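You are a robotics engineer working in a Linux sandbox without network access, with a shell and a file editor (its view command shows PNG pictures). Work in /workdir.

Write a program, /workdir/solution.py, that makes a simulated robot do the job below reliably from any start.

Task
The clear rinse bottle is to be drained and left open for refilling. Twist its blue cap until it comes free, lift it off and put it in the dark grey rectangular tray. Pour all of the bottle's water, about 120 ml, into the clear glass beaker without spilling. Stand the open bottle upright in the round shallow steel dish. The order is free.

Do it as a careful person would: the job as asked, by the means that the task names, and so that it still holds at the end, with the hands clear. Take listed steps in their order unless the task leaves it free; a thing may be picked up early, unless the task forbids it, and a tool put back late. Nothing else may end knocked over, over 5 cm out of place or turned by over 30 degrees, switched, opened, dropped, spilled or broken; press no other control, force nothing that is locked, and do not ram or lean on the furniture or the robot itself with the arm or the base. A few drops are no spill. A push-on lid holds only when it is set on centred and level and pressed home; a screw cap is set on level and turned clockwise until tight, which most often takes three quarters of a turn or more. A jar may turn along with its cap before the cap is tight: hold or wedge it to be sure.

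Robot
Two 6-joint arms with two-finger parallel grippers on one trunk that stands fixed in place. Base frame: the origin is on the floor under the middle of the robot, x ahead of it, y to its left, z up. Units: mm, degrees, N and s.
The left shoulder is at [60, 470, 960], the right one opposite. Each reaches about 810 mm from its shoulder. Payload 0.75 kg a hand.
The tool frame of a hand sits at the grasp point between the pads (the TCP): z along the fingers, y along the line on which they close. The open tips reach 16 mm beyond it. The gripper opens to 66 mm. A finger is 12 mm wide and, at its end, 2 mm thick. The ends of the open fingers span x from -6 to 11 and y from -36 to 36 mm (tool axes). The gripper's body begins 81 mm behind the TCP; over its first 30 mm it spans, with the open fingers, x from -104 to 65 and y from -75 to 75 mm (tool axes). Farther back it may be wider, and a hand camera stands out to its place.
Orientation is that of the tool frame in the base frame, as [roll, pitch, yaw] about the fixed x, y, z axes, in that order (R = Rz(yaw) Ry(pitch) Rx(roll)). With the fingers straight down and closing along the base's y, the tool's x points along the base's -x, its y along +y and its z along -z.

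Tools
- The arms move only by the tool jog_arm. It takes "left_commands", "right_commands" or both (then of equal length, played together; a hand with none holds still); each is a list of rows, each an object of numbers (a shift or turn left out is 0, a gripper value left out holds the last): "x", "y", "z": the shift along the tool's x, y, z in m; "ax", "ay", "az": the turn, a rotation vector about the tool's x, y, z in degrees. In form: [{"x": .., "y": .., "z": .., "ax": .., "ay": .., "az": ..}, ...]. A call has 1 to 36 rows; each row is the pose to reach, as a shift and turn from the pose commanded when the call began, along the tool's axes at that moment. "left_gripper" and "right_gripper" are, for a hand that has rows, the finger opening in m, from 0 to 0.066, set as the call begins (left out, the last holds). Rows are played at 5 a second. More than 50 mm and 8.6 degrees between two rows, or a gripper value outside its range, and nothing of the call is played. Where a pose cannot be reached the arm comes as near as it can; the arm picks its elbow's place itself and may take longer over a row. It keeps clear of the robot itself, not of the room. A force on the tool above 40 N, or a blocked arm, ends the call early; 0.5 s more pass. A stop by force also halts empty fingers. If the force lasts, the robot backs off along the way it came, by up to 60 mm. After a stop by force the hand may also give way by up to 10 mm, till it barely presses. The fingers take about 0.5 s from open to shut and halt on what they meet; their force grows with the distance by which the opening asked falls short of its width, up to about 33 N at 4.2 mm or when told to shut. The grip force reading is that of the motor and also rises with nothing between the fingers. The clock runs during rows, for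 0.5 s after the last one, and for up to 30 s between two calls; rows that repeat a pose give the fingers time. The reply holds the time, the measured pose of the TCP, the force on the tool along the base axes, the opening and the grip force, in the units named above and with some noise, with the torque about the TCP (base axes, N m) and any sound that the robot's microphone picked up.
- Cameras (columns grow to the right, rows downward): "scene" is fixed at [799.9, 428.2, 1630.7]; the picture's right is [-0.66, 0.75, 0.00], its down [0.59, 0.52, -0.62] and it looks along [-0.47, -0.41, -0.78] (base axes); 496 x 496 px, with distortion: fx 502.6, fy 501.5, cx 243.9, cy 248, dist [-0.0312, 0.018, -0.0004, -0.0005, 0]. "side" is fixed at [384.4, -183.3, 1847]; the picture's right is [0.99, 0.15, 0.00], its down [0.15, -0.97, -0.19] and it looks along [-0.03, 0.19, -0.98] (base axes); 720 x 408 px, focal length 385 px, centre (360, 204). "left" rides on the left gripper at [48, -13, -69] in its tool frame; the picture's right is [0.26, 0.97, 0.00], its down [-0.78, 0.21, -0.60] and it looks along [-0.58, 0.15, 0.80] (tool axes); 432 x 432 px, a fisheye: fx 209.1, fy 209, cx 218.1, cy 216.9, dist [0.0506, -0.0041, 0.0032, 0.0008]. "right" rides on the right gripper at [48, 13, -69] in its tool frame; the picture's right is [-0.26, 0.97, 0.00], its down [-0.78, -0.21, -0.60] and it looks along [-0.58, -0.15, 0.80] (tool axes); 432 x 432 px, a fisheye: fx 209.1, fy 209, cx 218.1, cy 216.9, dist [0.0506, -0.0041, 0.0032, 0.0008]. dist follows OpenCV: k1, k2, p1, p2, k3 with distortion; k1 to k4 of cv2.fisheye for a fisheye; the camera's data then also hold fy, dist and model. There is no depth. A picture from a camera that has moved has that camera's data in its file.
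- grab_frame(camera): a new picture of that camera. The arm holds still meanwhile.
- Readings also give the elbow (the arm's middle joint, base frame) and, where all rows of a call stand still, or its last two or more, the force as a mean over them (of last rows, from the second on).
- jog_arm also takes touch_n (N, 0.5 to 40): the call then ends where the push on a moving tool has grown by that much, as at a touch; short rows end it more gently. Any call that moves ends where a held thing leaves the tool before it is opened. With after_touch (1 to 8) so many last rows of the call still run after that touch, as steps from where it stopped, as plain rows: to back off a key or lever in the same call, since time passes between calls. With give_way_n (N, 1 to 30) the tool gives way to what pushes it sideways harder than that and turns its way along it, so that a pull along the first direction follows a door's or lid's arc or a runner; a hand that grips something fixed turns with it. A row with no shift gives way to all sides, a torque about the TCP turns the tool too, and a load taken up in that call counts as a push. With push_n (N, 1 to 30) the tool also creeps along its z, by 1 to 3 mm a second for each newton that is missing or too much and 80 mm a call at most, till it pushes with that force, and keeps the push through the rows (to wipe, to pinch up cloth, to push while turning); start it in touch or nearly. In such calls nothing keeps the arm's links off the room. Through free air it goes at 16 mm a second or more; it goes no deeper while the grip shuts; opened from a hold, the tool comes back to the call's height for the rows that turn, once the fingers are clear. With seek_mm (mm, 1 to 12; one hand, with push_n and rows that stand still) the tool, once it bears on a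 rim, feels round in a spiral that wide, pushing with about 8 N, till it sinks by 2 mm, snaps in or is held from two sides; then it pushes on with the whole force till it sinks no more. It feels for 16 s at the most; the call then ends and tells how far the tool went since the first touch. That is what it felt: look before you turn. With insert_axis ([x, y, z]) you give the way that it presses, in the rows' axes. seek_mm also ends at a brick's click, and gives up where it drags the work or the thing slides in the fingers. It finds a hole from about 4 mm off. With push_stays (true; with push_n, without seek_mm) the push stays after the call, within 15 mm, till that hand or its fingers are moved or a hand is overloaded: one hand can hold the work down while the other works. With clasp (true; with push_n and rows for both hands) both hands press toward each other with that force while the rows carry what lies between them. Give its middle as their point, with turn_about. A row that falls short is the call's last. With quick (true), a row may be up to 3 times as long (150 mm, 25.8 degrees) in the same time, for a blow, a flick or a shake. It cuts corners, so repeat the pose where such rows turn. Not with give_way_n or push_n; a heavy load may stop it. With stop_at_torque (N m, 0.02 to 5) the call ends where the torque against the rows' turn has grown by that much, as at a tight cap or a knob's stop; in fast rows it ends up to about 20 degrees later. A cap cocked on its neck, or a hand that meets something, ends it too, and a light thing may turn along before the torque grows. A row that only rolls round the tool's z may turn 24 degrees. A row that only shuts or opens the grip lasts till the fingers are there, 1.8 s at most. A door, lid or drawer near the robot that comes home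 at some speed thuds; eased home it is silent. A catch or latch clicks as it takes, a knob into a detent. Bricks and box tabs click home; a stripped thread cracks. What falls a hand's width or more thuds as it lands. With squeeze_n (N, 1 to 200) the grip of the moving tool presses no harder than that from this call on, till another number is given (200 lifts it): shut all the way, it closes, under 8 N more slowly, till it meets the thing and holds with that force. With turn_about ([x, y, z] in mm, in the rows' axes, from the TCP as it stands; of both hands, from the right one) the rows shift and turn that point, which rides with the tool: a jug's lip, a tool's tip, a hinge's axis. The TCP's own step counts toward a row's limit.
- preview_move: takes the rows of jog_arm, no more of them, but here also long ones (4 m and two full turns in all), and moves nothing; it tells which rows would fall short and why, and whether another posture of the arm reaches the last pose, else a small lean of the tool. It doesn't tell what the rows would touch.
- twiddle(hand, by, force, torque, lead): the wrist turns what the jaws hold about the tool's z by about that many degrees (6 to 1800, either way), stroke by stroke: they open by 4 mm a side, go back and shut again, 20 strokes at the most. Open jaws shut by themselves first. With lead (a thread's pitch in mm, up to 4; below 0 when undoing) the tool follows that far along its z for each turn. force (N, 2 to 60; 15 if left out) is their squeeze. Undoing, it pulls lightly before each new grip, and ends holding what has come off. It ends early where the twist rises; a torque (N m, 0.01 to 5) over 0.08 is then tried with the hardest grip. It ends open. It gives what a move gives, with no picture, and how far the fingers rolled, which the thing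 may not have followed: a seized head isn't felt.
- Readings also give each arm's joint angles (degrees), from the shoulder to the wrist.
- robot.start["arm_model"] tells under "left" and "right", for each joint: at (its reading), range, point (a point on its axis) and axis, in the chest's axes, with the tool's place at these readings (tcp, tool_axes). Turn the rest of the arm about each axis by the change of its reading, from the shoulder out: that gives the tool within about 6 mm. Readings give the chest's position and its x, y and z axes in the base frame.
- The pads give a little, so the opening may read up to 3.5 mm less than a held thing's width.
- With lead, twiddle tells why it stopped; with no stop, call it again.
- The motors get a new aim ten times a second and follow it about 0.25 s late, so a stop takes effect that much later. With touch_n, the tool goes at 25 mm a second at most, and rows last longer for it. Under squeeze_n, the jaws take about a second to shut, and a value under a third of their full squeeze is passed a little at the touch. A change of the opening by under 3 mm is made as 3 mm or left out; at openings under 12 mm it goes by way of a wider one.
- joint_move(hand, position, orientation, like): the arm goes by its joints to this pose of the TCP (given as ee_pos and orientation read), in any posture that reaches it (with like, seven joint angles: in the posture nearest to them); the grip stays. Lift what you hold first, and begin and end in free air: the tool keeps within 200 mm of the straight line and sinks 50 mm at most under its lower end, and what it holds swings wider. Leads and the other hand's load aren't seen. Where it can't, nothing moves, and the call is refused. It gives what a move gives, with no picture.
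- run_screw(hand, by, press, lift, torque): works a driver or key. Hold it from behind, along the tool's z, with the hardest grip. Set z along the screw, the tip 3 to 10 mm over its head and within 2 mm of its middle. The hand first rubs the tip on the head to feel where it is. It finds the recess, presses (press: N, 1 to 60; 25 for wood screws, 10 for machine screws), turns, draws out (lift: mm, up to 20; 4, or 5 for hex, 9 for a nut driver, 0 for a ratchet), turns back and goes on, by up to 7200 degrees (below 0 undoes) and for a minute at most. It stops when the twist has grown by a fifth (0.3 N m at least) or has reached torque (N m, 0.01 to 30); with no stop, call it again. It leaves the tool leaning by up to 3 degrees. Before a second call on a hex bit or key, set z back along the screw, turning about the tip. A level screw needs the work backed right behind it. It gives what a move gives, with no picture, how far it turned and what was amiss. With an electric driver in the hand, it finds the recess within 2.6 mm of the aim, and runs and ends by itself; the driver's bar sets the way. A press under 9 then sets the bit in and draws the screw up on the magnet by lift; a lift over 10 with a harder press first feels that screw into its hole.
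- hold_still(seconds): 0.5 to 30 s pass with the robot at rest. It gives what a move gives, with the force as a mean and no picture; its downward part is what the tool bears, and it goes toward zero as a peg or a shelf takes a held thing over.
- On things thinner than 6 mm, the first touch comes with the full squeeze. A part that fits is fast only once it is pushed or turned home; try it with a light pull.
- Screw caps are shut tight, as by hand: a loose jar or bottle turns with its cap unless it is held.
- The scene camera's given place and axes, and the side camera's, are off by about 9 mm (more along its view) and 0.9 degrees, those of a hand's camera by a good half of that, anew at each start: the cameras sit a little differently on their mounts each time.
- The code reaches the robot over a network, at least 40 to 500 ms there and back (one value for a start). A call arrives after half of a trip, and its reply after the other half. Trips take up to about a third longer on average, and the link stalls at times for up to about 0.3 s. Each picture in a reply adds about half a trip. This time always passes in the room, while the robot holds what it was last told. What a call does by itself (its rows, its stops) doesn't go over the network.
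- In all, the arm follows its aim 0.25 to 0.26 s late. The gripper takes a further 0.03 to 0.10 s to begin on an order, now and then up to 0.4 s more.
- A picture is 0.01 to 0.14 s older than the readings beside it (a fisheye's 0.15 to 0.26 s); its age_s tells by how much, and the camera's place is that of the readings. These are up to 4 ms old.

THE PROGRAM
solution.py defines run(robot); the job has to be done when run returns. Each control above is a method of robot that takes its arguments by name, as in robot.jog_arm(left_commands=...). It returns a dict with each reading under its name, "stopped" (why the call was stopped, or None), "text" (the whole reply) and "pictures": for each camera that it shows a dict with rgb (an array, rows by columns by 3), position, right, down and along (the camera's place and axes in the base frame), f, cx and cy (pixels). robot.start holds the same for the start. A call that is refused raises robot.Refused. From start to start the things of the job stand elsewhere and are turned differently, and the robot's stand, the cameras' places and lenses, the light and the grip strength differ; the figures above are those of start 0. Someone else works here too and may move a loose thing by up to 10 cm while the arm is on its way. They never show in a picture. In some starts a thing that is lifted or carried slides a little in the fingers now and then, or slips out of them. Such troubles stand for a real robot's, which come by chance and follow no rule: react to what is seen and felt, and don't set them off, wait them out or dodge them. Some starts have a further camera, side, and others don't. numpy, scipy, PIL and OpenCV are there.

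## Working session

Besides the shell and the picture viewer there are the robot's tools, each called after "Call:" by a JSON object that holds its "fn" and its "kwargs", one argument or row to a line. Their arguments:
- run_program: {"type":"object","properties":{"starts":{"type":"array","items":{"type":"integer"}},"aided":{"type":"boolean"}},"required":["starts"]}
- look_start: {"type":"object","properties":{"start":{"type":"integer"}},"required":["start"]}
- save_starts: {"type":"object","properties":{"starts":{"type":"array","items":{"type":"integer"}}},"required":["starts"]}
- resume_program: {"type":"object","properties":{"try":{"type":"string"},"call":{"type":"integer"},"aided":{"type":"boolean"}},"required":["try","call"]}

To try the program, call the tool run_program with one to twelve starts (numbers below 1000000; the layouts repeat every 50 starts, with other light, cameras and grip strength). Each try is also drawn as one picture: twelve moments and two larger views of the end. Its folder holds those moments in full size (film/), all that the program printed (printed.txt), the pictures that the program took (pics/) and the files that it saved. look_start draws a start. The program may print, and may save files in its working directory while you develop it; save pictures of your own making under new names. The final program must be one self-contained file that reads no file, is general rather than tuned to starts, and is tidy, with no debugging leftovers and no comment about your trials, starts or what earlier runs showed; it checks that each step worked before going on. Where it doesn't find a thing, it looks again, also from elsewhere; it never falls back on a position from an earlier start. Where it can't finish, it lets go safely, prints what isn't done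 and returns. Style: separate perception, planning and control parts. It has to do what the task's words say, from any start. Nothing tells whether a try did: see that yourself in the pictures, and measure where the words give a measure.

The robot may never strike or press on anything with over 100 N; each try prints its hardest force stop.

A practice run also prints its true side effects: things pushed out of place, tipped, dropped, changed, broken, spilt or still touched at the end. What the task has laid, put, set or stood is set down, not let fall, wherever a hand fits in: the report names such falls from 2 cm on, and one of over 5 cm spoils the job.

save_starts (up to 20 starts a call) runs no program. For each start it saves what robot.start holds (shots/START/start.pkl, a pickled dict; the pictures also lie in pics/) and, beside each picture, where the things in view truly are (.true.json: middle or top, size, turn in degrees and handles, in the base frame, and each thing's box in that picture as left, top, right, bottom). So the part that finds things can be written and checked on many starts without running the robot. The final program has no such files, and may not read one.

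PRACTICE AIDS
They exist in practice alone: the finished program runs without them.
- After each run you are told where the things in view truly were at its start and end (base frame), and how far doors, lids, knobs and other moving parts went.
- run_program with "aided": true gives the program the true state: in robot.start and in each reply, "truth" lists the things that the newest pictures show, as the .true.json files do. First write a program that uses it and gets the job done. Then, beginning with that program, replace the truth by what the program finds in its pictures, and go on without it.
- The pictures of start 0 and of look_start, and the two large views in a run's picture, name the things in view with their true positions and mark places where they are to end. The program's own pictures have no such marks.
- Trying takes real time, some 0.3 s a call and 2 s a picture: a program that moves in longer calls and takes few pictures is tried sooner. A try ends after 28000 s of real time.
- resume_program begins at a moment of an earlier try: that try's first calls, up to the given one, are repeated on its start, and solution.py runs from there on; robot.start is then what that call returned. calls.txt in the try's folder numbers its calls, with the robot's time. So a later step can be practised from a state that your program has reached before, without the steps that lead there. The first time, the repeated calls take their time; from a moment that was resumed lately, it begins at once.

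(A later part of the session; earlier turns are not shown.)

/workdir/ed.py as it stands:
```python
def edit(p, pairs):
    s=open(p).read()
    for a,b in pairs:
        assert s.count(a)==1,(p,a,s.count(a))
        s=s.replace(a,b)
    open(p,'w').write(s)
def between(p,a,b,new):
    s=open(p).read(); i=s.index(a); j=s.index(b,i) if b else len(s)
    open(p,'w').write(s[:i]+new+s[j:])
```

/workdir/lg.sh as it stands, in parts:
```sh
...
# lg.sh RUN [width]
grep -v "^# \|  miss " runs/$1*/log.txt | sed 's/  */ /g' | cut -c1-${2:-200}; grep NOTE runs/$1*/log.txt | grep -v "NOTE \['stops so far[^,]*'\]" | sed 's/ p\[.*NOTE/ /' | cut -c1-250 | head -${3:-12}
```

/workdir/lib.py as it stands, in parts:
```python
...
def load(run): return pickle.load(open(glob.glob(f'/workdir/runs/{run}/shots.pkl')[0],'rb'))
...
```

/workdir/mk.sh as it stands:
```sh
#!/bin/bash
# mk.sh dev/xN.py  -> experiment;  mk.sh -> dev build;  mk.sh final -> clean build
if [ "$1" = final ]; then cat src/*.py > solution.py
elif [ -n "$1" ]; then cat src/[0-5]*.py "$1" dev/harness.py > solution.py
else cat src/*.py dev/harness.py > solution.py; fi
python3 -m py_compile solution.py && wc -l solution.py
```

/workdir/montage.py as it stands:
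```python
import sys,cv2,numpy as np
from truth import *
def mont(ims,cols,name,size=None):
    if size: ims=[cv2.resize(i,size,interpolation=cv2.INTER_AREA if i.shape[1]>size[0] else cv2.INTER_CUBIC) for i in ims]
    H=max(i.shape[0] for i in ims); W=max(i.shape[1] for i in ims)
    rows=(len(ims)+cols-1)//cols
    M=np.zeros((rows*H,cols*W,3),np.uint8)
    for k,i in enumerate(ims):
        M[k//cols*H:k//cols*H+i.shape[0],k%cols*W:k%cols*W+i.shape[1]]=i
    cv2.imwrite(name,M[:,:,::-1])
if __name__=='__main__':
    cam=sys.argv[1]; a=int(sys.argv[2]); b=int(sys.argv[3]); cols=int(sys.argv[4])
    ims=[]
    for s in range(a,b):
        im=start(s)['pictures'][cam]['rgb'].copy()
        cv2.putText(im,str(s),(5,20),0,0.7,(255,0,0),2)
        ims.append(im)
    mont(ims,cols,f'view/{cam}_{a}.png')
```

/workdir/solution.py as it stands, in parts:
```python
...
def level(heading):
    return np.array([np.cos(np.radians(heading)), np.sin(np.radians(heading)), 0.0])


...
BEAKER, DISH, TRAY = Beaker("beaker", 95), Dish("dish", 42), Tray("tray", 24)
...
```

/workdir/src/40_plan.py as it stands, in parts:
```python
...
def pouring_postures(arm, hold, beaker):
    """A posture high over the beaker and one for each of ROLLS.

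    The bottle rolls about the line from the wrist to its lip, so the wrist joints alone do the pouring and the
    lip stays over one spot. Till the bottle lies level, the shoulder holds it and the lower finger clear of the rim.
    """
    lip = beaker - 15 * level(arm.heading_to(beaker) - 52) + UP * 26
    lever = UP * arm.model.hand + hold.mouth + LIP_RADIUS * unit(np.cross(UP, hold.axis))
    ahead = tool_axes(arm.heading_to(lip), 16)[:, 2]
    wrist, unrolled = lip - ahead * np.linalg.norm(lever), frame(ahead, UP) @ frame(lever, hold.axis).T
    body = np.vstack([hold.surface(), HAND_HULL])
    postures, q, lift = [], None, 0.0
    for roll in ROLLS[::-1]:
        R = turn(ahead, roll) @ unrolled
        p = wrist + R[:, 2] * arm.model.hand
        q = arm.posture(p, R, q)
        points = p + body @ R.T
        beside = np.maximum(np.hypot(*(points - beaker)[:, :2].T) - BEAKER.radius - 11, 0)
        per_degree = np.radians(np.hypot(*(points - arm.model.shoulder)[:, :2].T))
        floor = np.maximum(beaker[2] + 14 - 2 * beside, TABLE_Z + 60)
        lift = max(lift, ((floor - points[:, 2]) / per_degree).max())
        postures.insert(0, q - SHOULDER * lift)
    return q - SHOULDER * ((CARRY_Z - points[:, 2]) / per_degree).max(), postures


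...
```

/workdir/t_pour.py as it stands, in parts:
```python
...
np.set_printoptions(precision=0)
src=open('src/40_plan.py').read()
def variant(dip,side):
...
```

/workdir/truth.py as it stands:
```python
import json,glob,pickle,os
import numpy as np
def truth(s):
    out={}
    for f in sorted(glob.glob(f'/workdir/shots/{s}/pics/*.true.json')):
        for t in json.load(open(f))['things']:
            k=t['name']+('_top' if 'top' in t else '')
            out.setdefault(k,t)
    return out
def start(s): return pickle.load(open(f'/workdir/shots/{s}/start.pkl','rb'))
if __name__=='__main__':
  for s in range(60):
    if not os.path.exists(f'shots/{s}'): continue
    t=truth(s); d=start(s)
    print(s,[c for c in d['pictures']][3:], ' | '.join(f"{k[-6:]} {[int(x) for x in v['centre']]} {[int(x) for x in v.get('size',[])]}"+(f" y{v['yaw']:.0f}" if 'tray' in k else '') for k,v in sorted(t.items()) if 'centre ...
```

Call:
{"fn": "run_program", "kwargs": {
  "starts": [180,122,7,16,145,181,185,187],
  "aided": true
}}

```text
start 180: the program ran to its end; ended at 282 s after 125 calls; force stops 0; side effects: none; picture: runs/046_start180/film.png
truly, at the start (base frame, mm): lab bottle middle [375.0, 143.0, 848.0], turned 135.0 degrees; cap middle [375.0, 143.0, 909.0], turned 135.0 degrees; cap tray top [399.0, -370.0, 784.0], turned -48.0 degrees; lab beaker middle [431.0, -59.0, 827.0], turned 151.0 degrees; nut dish top [378.0, 296.0, 794.0], turned 5.0 degrees; steel parts dish middle [378.0, 296.0, 801.0], turned 5.0 degrees; cap tray middle [399.0, -370.0, 792.0], turned -48.0 degrees; felt wiping block middle [590.0, 240.0, 789.0], turned -80.0 degrees
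truly, at the end (base frame, mm): lab bottle middle [374.0, 298.0, 862.0], turned 122.0 degrees; cap middle [396.0, -368.0, 797.0], turned 106.0 degrees; cap tray top [399.0, -370.0, 784.0], turned -48.0 degrees; lab beaker middle [431.0, -59.0, 827.0], turned 151.0 degrees; nut dish top [378.0, 296.0, 794.0], turned 6.0 degrees; steel parts dish middle [378.0, 296.0, 801.0], turned 6.0 degrees; cap tray middle [399.0, -370.0, 792.0], turned -48.0 degrees; suspension bush middle [600.0, 360.0, 800.0], turned -90.0 degrees; felt wiping block middle [590.0, 240.0, 789.0], turned -80.0 degrees; suspension bush middle [600.0, 425.0, 800.0], turned -90.0 degrees; nut driver middle [580.0, -250.0, 795.0], turned -82.0 degrees; suspension bush middle [600.0, 490.0, 800.0], turned -90.0 degrees; left bench drawer middle [429.0, 350.0, 673.0], slid to 0.0 (shut 0.0, open 340.0); scan button middle [610.0, -545.0, 819.0], slid to -0.0 (shut 0.0, open 3.0); barcode scanner middle [610.0, -520.0, 798.0], turned -90.0 degrees; right bench drawer middle [429.0, -250.0, 673.0], slid to 0.0 (shut 0.0, open 340.0)
truly, parts that move: scan button slides from 0 (shut) to 3 (open) mm: -0 at the start, -0 to -0 on the way, -0 at the end; right bench drawer slides from 0 (shut) to 340 (open) mm: 0 at the start, 0 to 0 on the way, 0 at the end; left bench drawer slides from 0 (shut) to 340 (open) mm: 0 at the start, 0 to 0 on the way, 0 at the end; parts scale tare button slides from 0 (shut) to 2 (open) mm: -0 at the start, -0 to -0 on the way, -0 at the end
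Done: the cap is in the tray, the water in the beaker and the open bottle in the dish.

start 122: the program ran to its end; ended at 332 s after 143 calls; force stops 0; side effects: none; picture: runs/046_start122/film.png
truly, at the start (base frame, mm): lab bottle middle [527.0, 49.0, 848.0], turned 4.0 degrees; cap middle [527.0, 49.0, 909.0], turned 4.0 degrees; cap tray top [431.0, -202.0, 784.0], turned 154.0 degrees; lab beaker middle [515.0, -38.0, 827.0], turned -90.0 degrees; nut dish top [518.0, 458.0, 794.0], turned 79.0 degrees; cap tray middle [431.0, -202.0, 792.0], turned 154.0 degrees
truly, at the end (base frame, mm): lab bottle middle [521.0, 457.0, 862.0], turned 97.0 degrees; cap middle [432.0, -200.0, 797.0], turned 44.0 degrees; cap tray top [431.0, -202.0, 784.0], turned 154.0 degrees; lab beaker middle [515.0, -38.0, 827.0], turned -90.0 degrees; nut dish top [518.0, 458.0, 794.0], turned 79.0 degrees; steel parts dish middle [518.0, 458.0, 801.0], turned 79.0 degrees; suspension bush middle [650.0, 475.0, 800.0], turned -90.0 degrees; suspension bush middle [650.0, 410.0, 800.0], turned -90.0 degrees; suspension bush middle [650.0, 540.0, 800.0], turned -90.0 degrees; cap tray middle [431.0, -202.0, 792.0], turned 154.0 degrees; felt wiping block middle [640.0, 290.0, 789.0], turned -80.0 degrees; left bench drawer middle [479.0, 400.0, 673.0], slid to 0.0 (shut 0.0, open 340.0); press lever middle [822.0, 655.0, 1139.0], turned to -0.0 degrees (shut 0.0, open 110.0); nut driver middle [630.0, -200.0, 795.0], turned -82.0 degrees; parts scale tare button middle [794.0, 405.0, 799.0], slid to -0.0 (shut 0.0, open 2.0); scan button middle [660.0, -495.0, 819.0], slid to -0.0 (shut 0.0, open 3.0)
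truly, parts that move: scan button slides from 0 (shut) to 3 (open) mm: -0 at the start, -0 to -0 on the way, -0 at the end; right bench drawer slides from 0 (shut) to 340 (open) mm: 0 at the start, 0 to 0 on the way, 0 at the end; left bench drawer slides from 0 (shut) to 340 (open) mm: 0 at the start, 0 to 0 on the way, 0 at the end; parts scale tare button slides from 0 (shut) to 2 (open) mm: -0 at the start, -0 to -0 on the way, -0 at the end; press ram slides from 0 (shut) to 58 (open) mm: -0 at the start, -0 to -0 on the way, -0 at the end; press lever turns from 0 (shut) to 110 (open) degrees: -0 at the start, -0 to -0 on the way, -0 at the end
Done: the cap is in the tray, the water in the beaker and the open bottle in the dish.

start 7: the program ran to its end; ended at 348 s after 127 calls; force stops 0; side effects: none; picture: runs/046_start7/film.png
truly, at the start (base frame, mm): lab bottle middle [500.0, 105.0, 848.0], turned -46.0 degrees; cap middle [500.0, 105.0, 909.0], turned -46.0 degrees; cap tray top [416.0, -256.0, 784.0], turned 96.0 degrees; lab beaker middle [334.0, -55.0, 827.0], turned -27.0 degrees; nut dish top [409.0, 295.0, 794.0], turned 58.0 degrees; cap tray middle [416.0, -256.0, 792.0], turned 96.0 degrees; emergency stop button middle [664.0, 875.0, 1060.0], slid to 0.0 (shut 0.0, open 8.0); reset button middle [682.0, 860.0, 1150.0], slid to -0.0 (shut 0.0, open 4.0); call switch middle [679.0, 930.0, 975.0], turned to 0.0 degrees (shut 0.0, open 90.0); recall button middle [682.0, 930.0, 1150.0], slid to -0.0 (shut 0.0, open 4.0); nut driver middle [580.0, -250.0, 795.0], turned -82.0 degrees; index card middle [610.0, -30.0, 781.0], turned -87.0 degrees
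truly, at the end (base frame, mm): lab bottle middle [414.0, 289.0, 862.0], turned -34.0 degrees; cap middle [418.0, -256.0, 797.0], turned -62.0 degrees; cap tray top [416.0, -256.0, 784.0], turned 96.0 degrees; lab beaker middle [334.0, -55.0, 827.0], turned -27.0 degrees; nut dish top [409.0, 295.0, 794.0], turned 58.0 degrees; steel parts dish middle [409.0, 295.0, 801.0], turned 58.0 degrees; cap tray middle [416.0, -256.0, 792.0], turned 96.0 degrees; suspension bush middle [600.0, 360.0, 800.0], turned -90.0 degrees; felt wiping block middle [590.0, 240.0, 789.0], turned -80.0 degrees; suspension bush middle [600.0, 425.0, 800.0], turned -90.0 degrees; nut driver middle [580.0, -250.0, 795.0], turned -82.0 degrees; suspension bush middle [600.0, 490.0, 800.0], turned -90.0 degrees; left bench drawer middle [429.0, 350.0, 673.0], slid to 0.0 (shut 0.0, open 340.0); scan button middle [610.0, -545.0, 819.0], slid to -0.0 (shut 0.0, open 3.0); barcode scanner middle [610.0, -520.0, 798.0], turned -90.0 degrees; torch middle [710.0, -250.0, 802.0], turned -96.0 degrees
truly, parts that move: emergency stop button slides from 0 (shut) to 8 (open) mm: 0 at the start, 0 to 0 on the way, 0 at the end; reset button slides from 0 (shut) to 4 (open) mm: -0 at the start, -0 to -0 on the way, -0 at the end; call switch turns from 0 (shut) to 90 (open) degrees: 0 at the start, 0 to 0 on the way, 0 at the end; recall button slides from 0 (shut) to 4 (open) mm: -0 at the start, -0 to -0 on the way, -0 at the end; scan button slides from 0 (shut) to 3 (open) mm: -0 at the start, -0 to -0 on the way, -0 at the end; right bench drawer slides from 0 (shut) to 340 (open) mm: 0 at the start, 0 to 0 on the way, 0 at the end; left bench drawer slides from 0 (shut) to 340 (open) mm: 0 at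 the start, 0 to 0 on the way, 0 at the end; parts scale tare button slides from 0 (shut) to 2 (open) mm: -0 at the start, -0 to -0 on the way, -0 at the end
Done: the cap is in the tray, the water in the beaker and the open bottle in the dish.

start 16: the program ran to its end; ended at 291 s after 129 calls; force stops 0; side effects: none; picture: runs/046_start16/film.png
truly, at the start (base frame, mm): lab bottle middle [507.0, -30.0, 848.0], turned -75.0 degrees; cap middle [507.0, -30.0, 909.0], turned -75.0 degrees; cap tray top [366.0, -304.0, 784.0], turned -165.0 degrees; lab beaker middle [346.0, -114.0, 827.0], turned -38.0 degrees; nut dish top [426.0, 241.0, 794.0], turned -170.0 degrees; cap tray middle [366.0, -304.0, 792.0], turned -165.0 degrees; steel parts dish middle [426.0, 241.0, 801.0], turned -170.0 degrees
truly, at the end (base frame, mm): lab bottle middle [417.0, 243.0, 862.0], turned -59.0 degrees; cap middle [367.0, -304.0, 797.0], turned -88.0 degrees; cap tray top [366.0, -304.0, 784.0], turned -165.0 degrees; lab beaker middle [346.0, -114.0, 827.0], turned -38.0 degrees; nut dish top [426.0, 241.0, 794.0], turned -170.0 degrees; steel parts dish middle [426.0, 241.0, 801.0], turned -170.0 degrees; cap tray middle [366.0, -304.0, 792.0], turned -165.0 degrees; suspension bush middle [600.0, 310.0, 800.0], turned -90.0 degrees; felt wiping block middle [590.0, 190.0, 789.0], turned -80.0 degrees; suspension bush middle [600.0, 375.0, 800.0], turned -90.0 degrees; nut driver middle [580.0, -300.0, 795.0], turned -82.0 degrees; suspension bush middle [600.0, 440.0, 800.0], turned -90.0 degrees; left bench drawer middle [429.0, 300.0, 673.0], slid to 0.0 (shut 0.0, open 340.0); parts scale tare button middle [744.0, 305.0, 799.0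], slid to -0.0 (shut 0.0, open 2.0); right bench drawer middle [429.0, -300.0, 673.0], slid to 0.0 (shut 0.0, open 340.0); torch middle [710.0, -300.0, 802.0], turned -96.0 degrees
truly, parts that move: right bench drawer slides from 0 (shut) to 340 (open) mm: 0 at the start, 0 to 0 on the way, 0 at the end; scan button slides from 0 (shut) to 3 (open) mm: -0 at the start, -0 to -0 on the way, -0 at the end; left bench drawer slides from 0 (shut) to 340 (open) mm: 0 at the start, 0 to 0 on the way, 0 at the end; parts scale tare button slides from 0 (shut) to 2 (open) mm: -0 at the start, -0 to -0 on the way, -0 at the end
Done: the cap is in the tray, the water in the beaker and the open bottle in the dish.

start 145: the program ran to its end; ended at 412 s after 169 calls; force stops 0; side effects: none; picture: runs/046_start145/film.png
truly, at the start (base frame, mm): lab bottle middle [418.0, 71.0, 848.0], turned 138.0 degrees; cap middle [418.0, 71.0, 909.0], turned 138.0 degrees; cap tray top [329.0, -316.0, 784.0], turned -111.0 degrees; lab beaker middle [313.0, -95.0, 827.0], turned -34.0 degrees; nut dish top [324.0, 234.0, 794.0], turned -178.0 degrees; steel parts dish middle [324.0, 234.0, 801.0], turned -178.0 degrees; cap tray middle [329.0, -316.0, 792.0], turned -111.0 degrees; felt wiping block middle [540.0, 190.0, 789.0], turned -80.0 degrees; suspension bush middle [550.0, 310.0, 800.0], turned -90.0 degrees; suspension bush middle [550.0, 375.0, 800.0], turned -90.0 degrees; index card middle [560.0, -80.0, 781.0], turned -87.0 degrees; left bench drawer middle [379.0, 300.0, 673.0], slid to 0.0 (shut 0.0, open 340.0); nut driver middle [530.0, -300.0, 795.0], turned -82.0 degrees
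truly, at the end (base frame, mm): lab bottle middle [325.0, 226.0, 862.0], turned 116.0 degrees; cap middle [331.0, -312.0, 797.0], turned 131.0 degrees; cap tray top [329.0, -316.0, 784.0], turned -111.0 degrees; lab beaker middle [313.0, -95.0, 827.0], turned -34.0 degrees; nut dish top [324.0, 234.0, 794.0], turned -178.0 degrees; steel parts dish middle [324.0, 234.0, 801.0], turned -178.0 degrees; cap tray middle [329.0, -316.0, 792.0], turned -111.0 degrees; nut driver middle [530.0, -300.0, 795.0], turned -82.0 degrees; felt wiping block middle [540.0, 190.0, 789.0], turned -80.0 degrees; suspension bush middle [550.0, 310.0, 800.0], turned -90.0 degrees; suspension bush middle [550.0, 375.0, 800.0], turned -90.0 degrees; torch middle [660.0, -300.0, 802.0], turned -96.0 degrees; left bench drawer middle [379.0, 300.0, 673.0], slid to 0.0 (shut 0.0, open 340.0); suspension bush middle [550.0, 440.0, 800.0], turned -90.0 degrees; scan button middle [560.0, -595.0, 819.0], slid to -0.0 (shut 0.0, open 3.0); barcode scanner middle [560.0, -570.0, 798.0], turned -90.0 degrees
truly, parts that move: left bench drawer slides from 0 (shut) to 340 (open) mm: 0 at the start, 0 to 0 on the way, 0 at the end; scan button slides from 0 (shut) to 3 (open) mm: -0 at the start, -0 to -0 on the way, -0 at the end; right bench drawer slides from 0 (shut) to 340 (open) mm: 0 at the start, 0 to 0 on the way, 0 at the end; press lever turns from 0 (shut) to 110 (open) degrees: -0 at the start, -0 to -0 on the way, -0 at the end; parts scale tare button slides from 0 (shut) to 2 (open) mm: -0 at the start, -0 to -0 on the way, -0 at the end
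unscrew: the bottle has slid too deep into the hand
Done: the cap is in the tray, the water in the beaker and the open bottle in the dish.

start 181: the program ran to its end; ended at 282 s after 126 calls; force stops 0; side effects: none; picture: runs/046_start181/film.png
truly, at the start (base frame, mm): lab bottle middle [378.0, 135.0, 848.0], turned 120.0 degrees; cap middle [378.0, 135.0, 909.0], turned 120.0 degrees; cap tray top [408.0, -326.0, 784.0], turned 83.0 degrees; lab beaker middle [425.0, -8.0, 827.0], turned -59.0 degrees; nut dish top [442.0, 276.0, 794.0], turned 4.0 degrees; steel parts dish middle [442.0, 276.0, 801.0], turned 4.0 degrees; cap tray middle [408.0, -326.0, 792.0], turned 83.0 degrees
truly, at the end (base frame, mm): lab bottle middle [443.0, 278.0, 862.0], turned 140.0 degrees; cap middle [408.0, -327.0, 797.0], turned 99.0 degrees; cap tray top [408.0, -326.0, 784.0], turned 83.0 degrees; lab beaker middle [425.0, -8.0, 827.0], turned -59.0 degrees; nut dish top [442.0, 276.0, 794.0], turned 4.0 degrees; steel parts dish middle [442.0, 276.0, 801.0], turned 4.0 degrees; cap tray middle [408.0, -326.0, 792.0], turned 83.0 degrees; felt wiping block middle [640.0, 290.0, 789.0], turned -80.0 degrees; suspension bush middle [650.0, 410.0, 800.0], turned -90.0 degrees; suspension bush middle [650.0, 475.0, 800.0], turned -90.0 degrees; nut driver middle [630.0, -200.0, 795.0], turned -82.0 degrees; left bench drawer middle [479.0, 400.0, 673.0], slid to 0.0 (shut 0.0, open 340.0); scan button middle [660.0, -495.0, 819.0], slid to -0.0 (shut 0.0, open 3.0); suspension bush middle [650.0, 540.0, 800.0], turned -90.0 degrees; barcode scanner middle [660.0, -469.0, 798.0], turned -90.0 degrees; index card middle [660.0, 20.0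, 781.0], turned -87.0 degrees
truly, parts that move: right bench drawer slides from 0 (shut) to 340 (open) mm: 0 at the start, 0 to 0 on the way, 0 at the end; left bench drawer slides from 0 (shut) to 340 (open) mm: 0 at the start, 0 to 0 on the way, 0 at the end; scan button slides from 0 (shut) to 3 (open) mm: -0 at the start, -0 to -0 on the way, -0 at the end
Done: the cap is in the tray, the water in the beaker and the open bottle in the dish.

start 185: the program ran to its end; ended at 283 s after 127 calls; force stops 0; side effects: none; picture: runs/046_start185/film.png
truly, at the start (base frame, mm): lab bottle middle [431.0, 74.0, 848.0], turned 39.0 degrees; cap middle [431.0, 74.0, 909.0], turned 39.0 degrees; cap tray top [381.0, -245.0, 784.0], turned -87.0 degrees; lab beaker middle [406.0, -45.0, 827.0], turned 45.0 degrees; nut dish top [484.0, 309.0, 794.0], turned -73.0 degrees; cap tray middle [381.0, -245.0, 792.0], turned -87.0 degrees; steel parts dish middle [484.0, 309.0, 801.0], turned -73.0 degrees; felt wiping block middle [640.0, 240.0, 789.0], turned -80.0 degrees
truly, at the end (base frame, mm): lab bottle middle [484.0, 313.0, 862.0], turned 65.0 degrees; cap middle [380.0, -245.0, 797.0], turned 38.0 degrees; cap tray top [381.0, -245.0, 784.0], turned -87.0 degrees; lab beaker middle [406.0, -45.0, 827.0], turned 45.0 degrees; nut dish top [484.0, 309.0, 794.0], turned -73.0 degrees; steel parts dish middle [484.0, 309.0, 801.0], turned -73.0 degrees; suspension bush middle [650.0, 360.0, 800.0], turned -90.0 degrees; felt wiping block middle [640.0, 240.0, 789.0], turned -80.0 degrees; cap tray middle [381.0, -245.0, 792.0], turned -87.0 degrees; suspension bush middle [650.0, 425.0, 800.0], turned -90.0 degrees;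 suspension bush middle [650.0, 490.0, 800.0], turned -90.0 degrees; nut driver middle [630.0, -250.0, 795.0], turned -82.0 degrees; left bench drawer middle [479.0, 350.0, 673.0], slid to 0.0 (shut 0.0, open 340.0); scan button middle [660.0, -545.0, 819.0], slid to -0.0 (shut 0.0, open 3.0); right bench drawer middle [479.0, -250.0, 673.0], slid to 0.0 (shut 0.0, open 340.0); barcode scanner middle [660.0, -520.0, 798.0], turned -90.0 degrees
truly, parts that move: scan button slides from 0 (shut) to 3 (open) mm: -0 at the start, -0 to -0 on the way, -0 at the end; right bench drawer slides from 0 (shut) to 340 (open) mm: 0 at the start, 0 to 0 on the way, 0 at the end; left bench drawer slides from 0 (shut) to 340 (open) mm: 0 at the start, 0 to 0 on the way, 0 at the end
Done: the cap is in the tray, the water in the beaker and the open bottle in the dish.

start 187: the program ran to its end; ended at 270 s after 121 calls; force stops 0; side effects: none; picture: runs/046_start187/film.png
truly, at the start (base frame, mm): lab bottle middle [521.0, 43.0, 848.0], turned -153.0 degrees; cap middle [521.0, 43.0, 909.0], turned -153.0 degrees; cap tray top [387.0, -353.0, 784.0], turned 32.0 degrees; lab beaker middle [404.0, -44.0, 827.0], turned -53.0 degrees; nut dish top [383.0, 258.0, 794.0], turned 44.0 degrees; emergency stop button middle [664.0, 875.0, 1060.0], slid to 0.0 (shut 0.0, open 8.0); reset button middle [682.0, 860.0, 1150.0], slid to -0.0 (shut 0.0, open 4.0); cap tray middle [387.0, -353.0, 792.0], turned 32.0 degrees; call switch middle [679.0, 930.0, 975.0], turned to 0.0 degrees (shut 0.0, open 90.0); recall button middle [682.0, 930.0, 1150.0], slid to -0.0 (shut 0.0, open 4.0); mains switch middle [678.0, 985.0, 1060.0], turned to 90.0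 degrees (shut 0.0, open 90.0); press ram middle [760.0, 650.0, 985.0], slid to -0.0 (shut 0.0, open 58.0)
truly, at the end (base frame, mm): lab bottle middle [379.0, 262.0, 862.0], turned -144.0 degrees; cap middle [390.0, -352.0, 797.0], turned -179.0 degrees; cap tray top [387.0, -353.0, 784.0], turned 32.0 degrees; lab beaker middle [404.0, -44.0, 827.0], turned -53.0 degrees; nut dish top [383.0, 258.0, 794.0], turned 44.0 degrees; steel parts dish middle [383.0, 258.0, 801.0], turned 44.0 degrees; cap tray middle [387.0, -353.0, 792.0], turned 32.0 degrees; felt wiping block middle [590.0, 240.0, 789.0], turned -80.0 degrees; suspension bush middle [600.0, 360.0, 800.0], turned -90.0 degrees; nut driver middle [580.0, -250.0, 795.0], turned -82.0 degrees; suspension bush middle [600.0, 425.0, 800.0], turned -90.0 degrees; left bench drawer middle [429.0, 350.0, 673.0], slid to 0.0 (shut 0.0, open 340.0); suspension bush middle [600.0, 490.0, 800.0], turned -90.0 degrees; scan button middle [610.0, -545.0, 819.0], slid to -0.0 (shut 0.0, open 3.0); barcode scanner middle [610.0, -520.0, 798.0], turned -90.0 degrees; right bench drawer middle [429.0, -250.0, 673.0], slid to 0.0 (shut 0.0, open 340.0)
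truly, parts that move: emergency stop button slides from 0 (shut) to 8 (open) mm: 0 at the start, 0 to 0 on the way, 0 at the end; reset button slides from 0 (shut) to 4 (open) mm: -0 at the start, -0 to -0 on the way, -0 at the end; call switch turns from 0 (shut) to 90 (open) degrees: 0 at the start, 0 to 0 on the way, 0 at the end; recall button slides from 0 (shut) to 4 (open) mm: -0 at the start, -0 to -0 on the way, -0 at the end; mains switch turns from 0 (shut) to 90 (open) degrees: 90 at the start, 90 to 90 on the way, 90 at the end; press ram slides from 0 (shut) to 58 (open) mm: -0 at the start, -0 to -0 on the way, -0 at the end; scan button slides from 0 (shut) to 3 (open) mm: -0 at the start, -0 to -0 on the way, -0 at the end; right bench drawer slides from 0 (shut) to 340 (open) mm: 0 at the start, 0 to 0 on the way, 0 at the end
Done: the cap is in the tray, the water in the beaker and the open bottle in the dish.
```

```bash
cd /workdir; for s in 180 122 7 16 145 181 185 187; do echo -n "$s: "; grep "LIP" runs/046_start$s/log.txt | sed 's/  */ /g; s/.*tilt [0-9]* //; s/ mouth err.*//; s/fwd.side.up //' | tail -3 | tr '\n' '|'; grep -c "confirm.*False" runs/046_start$s/log.txt | tr '\n' ' '; grep "confirm" runs/046_start$s/log.txt | grep beaker | sed 's/.* q/q/; s/ shown.*//' | tr '\n' ' '; echo; done; sed -n '/STEP pour/,/STEP stand/p' runs/046_start122/log.txt | grep "miss\|FOLD\|NOTE" | tail -7 | cut -c1-100
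python3 - <<'EOF'
import cv2,glob,pickle
from montage import mont
ims=[]
for s in (180,122,145,181,185,187):
    d=pickle.load(open(f'runs/046_start{s}/shots.pkl','rb'))
    sh=[x for x in d['shots'] if x['step']=='pour'][-2]
    im=cv2.resize(sh['pic']['rgb'][30:230,130:330],(360,360),interpolation=cv2.INTER_CUBIC).copy(); cv2.putText(im,str(s),(4,16),0,0.6,(255,0,0),2); ims.append(im)
mont(ims,3,'view/a.png')
EOF
```

```text
180: 68 [-10.5 -4.2 56.9]|92 [-7.1 -8.3 28.2]|135 [-5. -9.2 24.5]|0 q0.85 q0.92 
122: 67 [-12.4 -3. 60.2]|92 [-9.7 -4.5 37.8]|135 [-8.2 -6.9 23.5]|0 q0.83 q0.82 
7: 67 [-13.4 0.3 60.8]|92 [-13.3 -3.7 34.9]|135 [-13.1 -6.2 28.2]|0 q0.89 q0.94 
16: 68 [-14.1 -1.6 61.9]|92 [-10.4 -5.4 34.1]|135 [-7.2 -7.4 26.3]|0 q0.84 q0.86 
145: 67 [-4.3 3.1 60.7]|92 [-3.7 1.1 49.1]|135 [-0.9 0.6 27.3]|0 q0.89 q0.87 
181: 67 [-21.4 -0.2 50.7]|91 [-20.1 -5.2 25.3]|135 [-16.7 -9.4 26.4]|0 q0.89 q0.91 
185: 67 [-12.2 8. 55.6]|92 [-13.8 4.5 41.2]|135 [-13.1 1. 22.4]|0 q0.90 q0.81 
187: 68 [ -9.8 -12.6 60.2]|93 [ -6.3 -14.5 34.5]|136 [ -2.1 -16. 26.4]|0 q0.91 q0.92 
     miss [ 0.6 -0.1  3.2] [-0.4 -0.1  0.1] at [583.   -0.4 929.2]
     miss [ 0.2  0.6 -2.9] [0.2 0.  0.1] at [565.5 -29.3 950.1]
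     miss [-0.9 -0.5 -3.6] [ 0.   0.4 -0. ] at [581.1   4.2 938.2]
     miss [-0.8  0.8 -1.7] [0.  0.3 0. ] at [ 581.1    4.3 1008.2]
     miss [-0.3  0.3 -1.2] [-0.1  0.3  0.1] at [576.    2.9 986.9]
     miss [ 0.1  0.2 -1.1] [0.2 0.3 0.1] at [576.1   3.2 994.5]
     miss [0.5 1.7 0.8] [-0.1  0.1  0.2] at [457.6 158.7 996.4]
```

View /workdir/view/a.png

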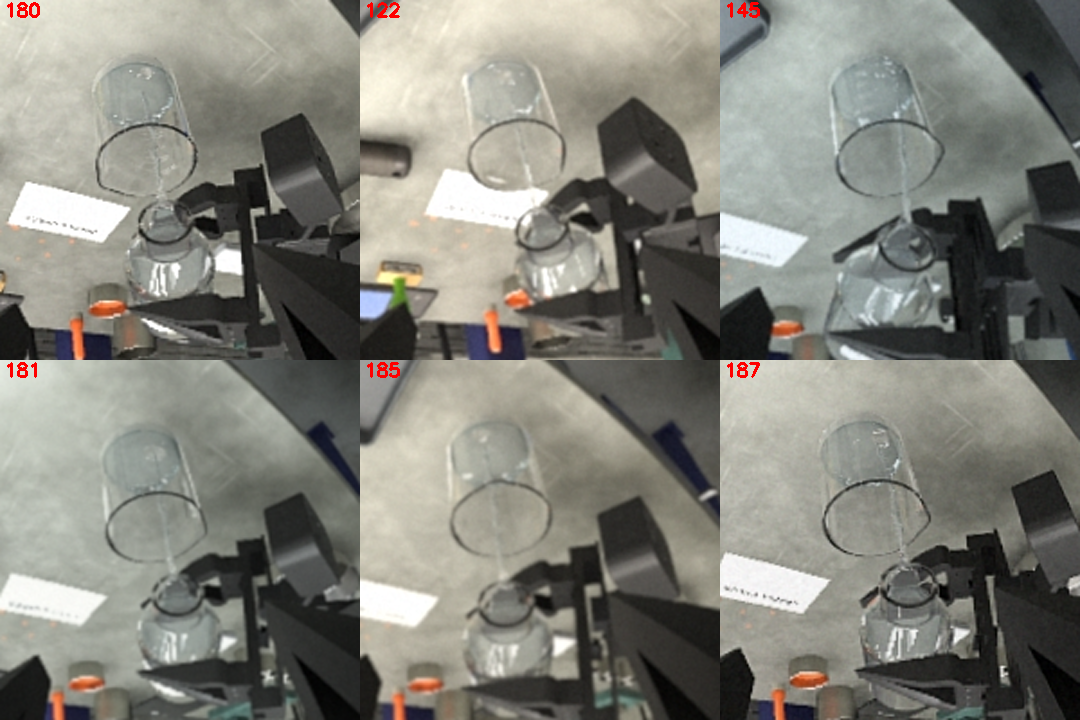

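```bash
cd /workdir; python3 - <<'EOF'
from ed import edit
edit('src/40_plan.py',[
("lip = beaker - 15 * level(","lip = beaker - 17 * level("),
("- BEAKER.radius - 11, 0)","- BEAKER.radius - 13, 0)"),
])
EOF
python3 pourplan.py | sed -n '2,12p'; OMP_NUM_THREADS=1 timeout 550 python3 mock.py $(seq 0 49) 2>&1 | tail -12 | cut -c1-220; ./mk.sh final; cp solution.py old/final_v4.py; md5sum solution.py; diff old/final_v3.py solution.py; awk 'length>130' solution.py | wc -l; python3 -m pyflakes solution.py 2>&1 | head
```

```text
[[ 50.  53. -15.   1.  72.  19.  29.  16.]
 [ 55.  58. -15.  -0.  65.  17.  27.  16.]
 [ 60.  62. -15.  -1.  61.  16.  28.  15.]
 [ 65.  67. -15.  -2.  58.  15.  30.  14.]
 [ 70.  72. -15.  -2.  57.  15.  33.  15.]
 [ 75.  77. -15.  -3.  55.  17.  36.  16.]
 [ 80.  82. -15.  -4.  51.  17.  37.  16.]
 [ 85.  87. -14.  -4.  44.  16.  34.  16.]
 [ 90.  91. -14.  -5.  37.  17.  32.  17.]
 [ 95.  96. -14.  -6.  30.  19.  28.  19.]
 [100. 101. -14.  -7.  26.  22.  24.  22.]
1752 solution.py
89557deb2b700f0b6e54af6fe8bf9a08  solution.py
756,757c756,758
< HAND_CORNERS = np.array([[x, y, z] for x, half, z in (
<     (4, 38, 16), (4, 48, -17), (-24, 55, -50), (20, 60, -50), (-28, 75, -74), (-4, 75, -74), (20, 75, -74),
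---
> FINGER_BACK = np.vstack([np.linspace((-3, 35, 17), (-19, 54, -32), 7), np.linspace((-22, 55, -40), (-28, 56, -66), 4)])
> HAND_HULL = np.array([[x, y, z] for x, half, z in (
>     *FINGER_BACK, (4, 38, 16), (4, 48, -17), (20, 60, -50), (-28, 75, -74), (-4, 75, -74), (20, 75, -74),
853c854
<     points = p + HAND_CORNERS @ R.T
---
>     points = p + HAND_HULL @ R.T
888c889
<     lip stays put. Before the water comes, the shoulder holds the bottle's body clear of the rim.
---
>     lip stays over one spot. Till the bottle lies level, the shoulder holds it and the lower finger clear of the rim.
890c891
<     lip = beaker - 14 * level(arm.heading_to(beaker) - 52) + UP * 26
---
>     lip = beaker - 17 * level(arm.heading_to(beaker) - 52) + UP * 26
894c895
<     body = np.vstack([hold.surface(), HAND_CORNERS])
---
>     body = np.vstack([hold.surface(), HAND_HULL])
901c902
<         beside = np.maximum(np.hypot(*(points - beaker)[:, :2].T) - BEAKER.radius - 11, 0)
---
>         beside = np.maximum(np.hypot(*(points - beaker)[:, :2].T) - BEAKER.radius - 13, 0)
903c904
<         floor = np.maximum(beaker[2] + 12 - 2 * beside, TABLE_Z + 60)
---
>         floor = np.maximum(beaker[2] + 14 - 2 * beside, TABLE_Z + 60)
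1281c1282
<         self.surveyed = self.poured = self.stood = False
---
>         self.surveyed = self.poured = self.stood = self.spilt = False
1318c1319,1320
<                 return self.give_up()
---
>                 self.give_up()
>                 break
1324c1326,1335
<         print("Done: the cap is in the tray, the water in the beaker and the open bottle in the dish.")
---
>         self.report()
> 
>     def report(self):
>         steps = {"put the cap in the tray": self.cap == "in the tray",
>                  "pour all the water into the beaker": self.poured and not self.spilt,
>                  "stand the open bottle in the dish": self.stood, "put the beaker back": self.beaker_home is None}
>         if all(steps.values()):
>             print("Done: the cap is in the tray, the water in the beaker and the open bottle in the dish.")
>         else:
>             print("Not done:", "; ".join(step for step, done in steps.items() if not done))
1361c1372
<         """Set down what the hands hold, and tell what is not done."""
---
>         """Set down what the hands hold."""
1366,1368d1376
<         steps = {"put the cap in the tray": self.cap == "in the tray", "pour the water into the beaker": self.poured,
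<                  "stand the open bottle in the dish": self.stood, "put the beaker back": self.beaker_home is None}
<         print("Not done:", "; ".join(step for step, done in steps.items() if not done))
1682a1691,1699
>     def watch_beaker(self):
>         """A picture of the pour, with the beaker still in its place under the lip."""
>         view = self.right.look()
>         if not self.map.confirms(view, BEAKER):
>             self.spilt = True
>             self.map.forget(BEAKER)
>             raise Trouble("the beaker has left its place under the lip")
>         return view
> 
1706a1724
>         self.watch_beaker()
1711c1729
<             if not stream_shows(right.look(), mouth - LIP_RADIUS * unit(UP - axis * axis[2]), unit(np.cross(UP, axis))):
---
>             if not stream_shows(self.watch_beaker(), mouth - LIP_RADIUS * unit(UP - axis * axis[2]), unit(np.cross(UP, axis))):
1727c1745
<             left.follow(postures[reached::-1][:max(1, reached - 3)], 20, 5)
---
>             left.follow([q - 1.2 * SHOULDER for q in postures[reached::-1][:max(1, reached - 3)]], 20, 5)
0
python3.13: No module named pyflakes
```

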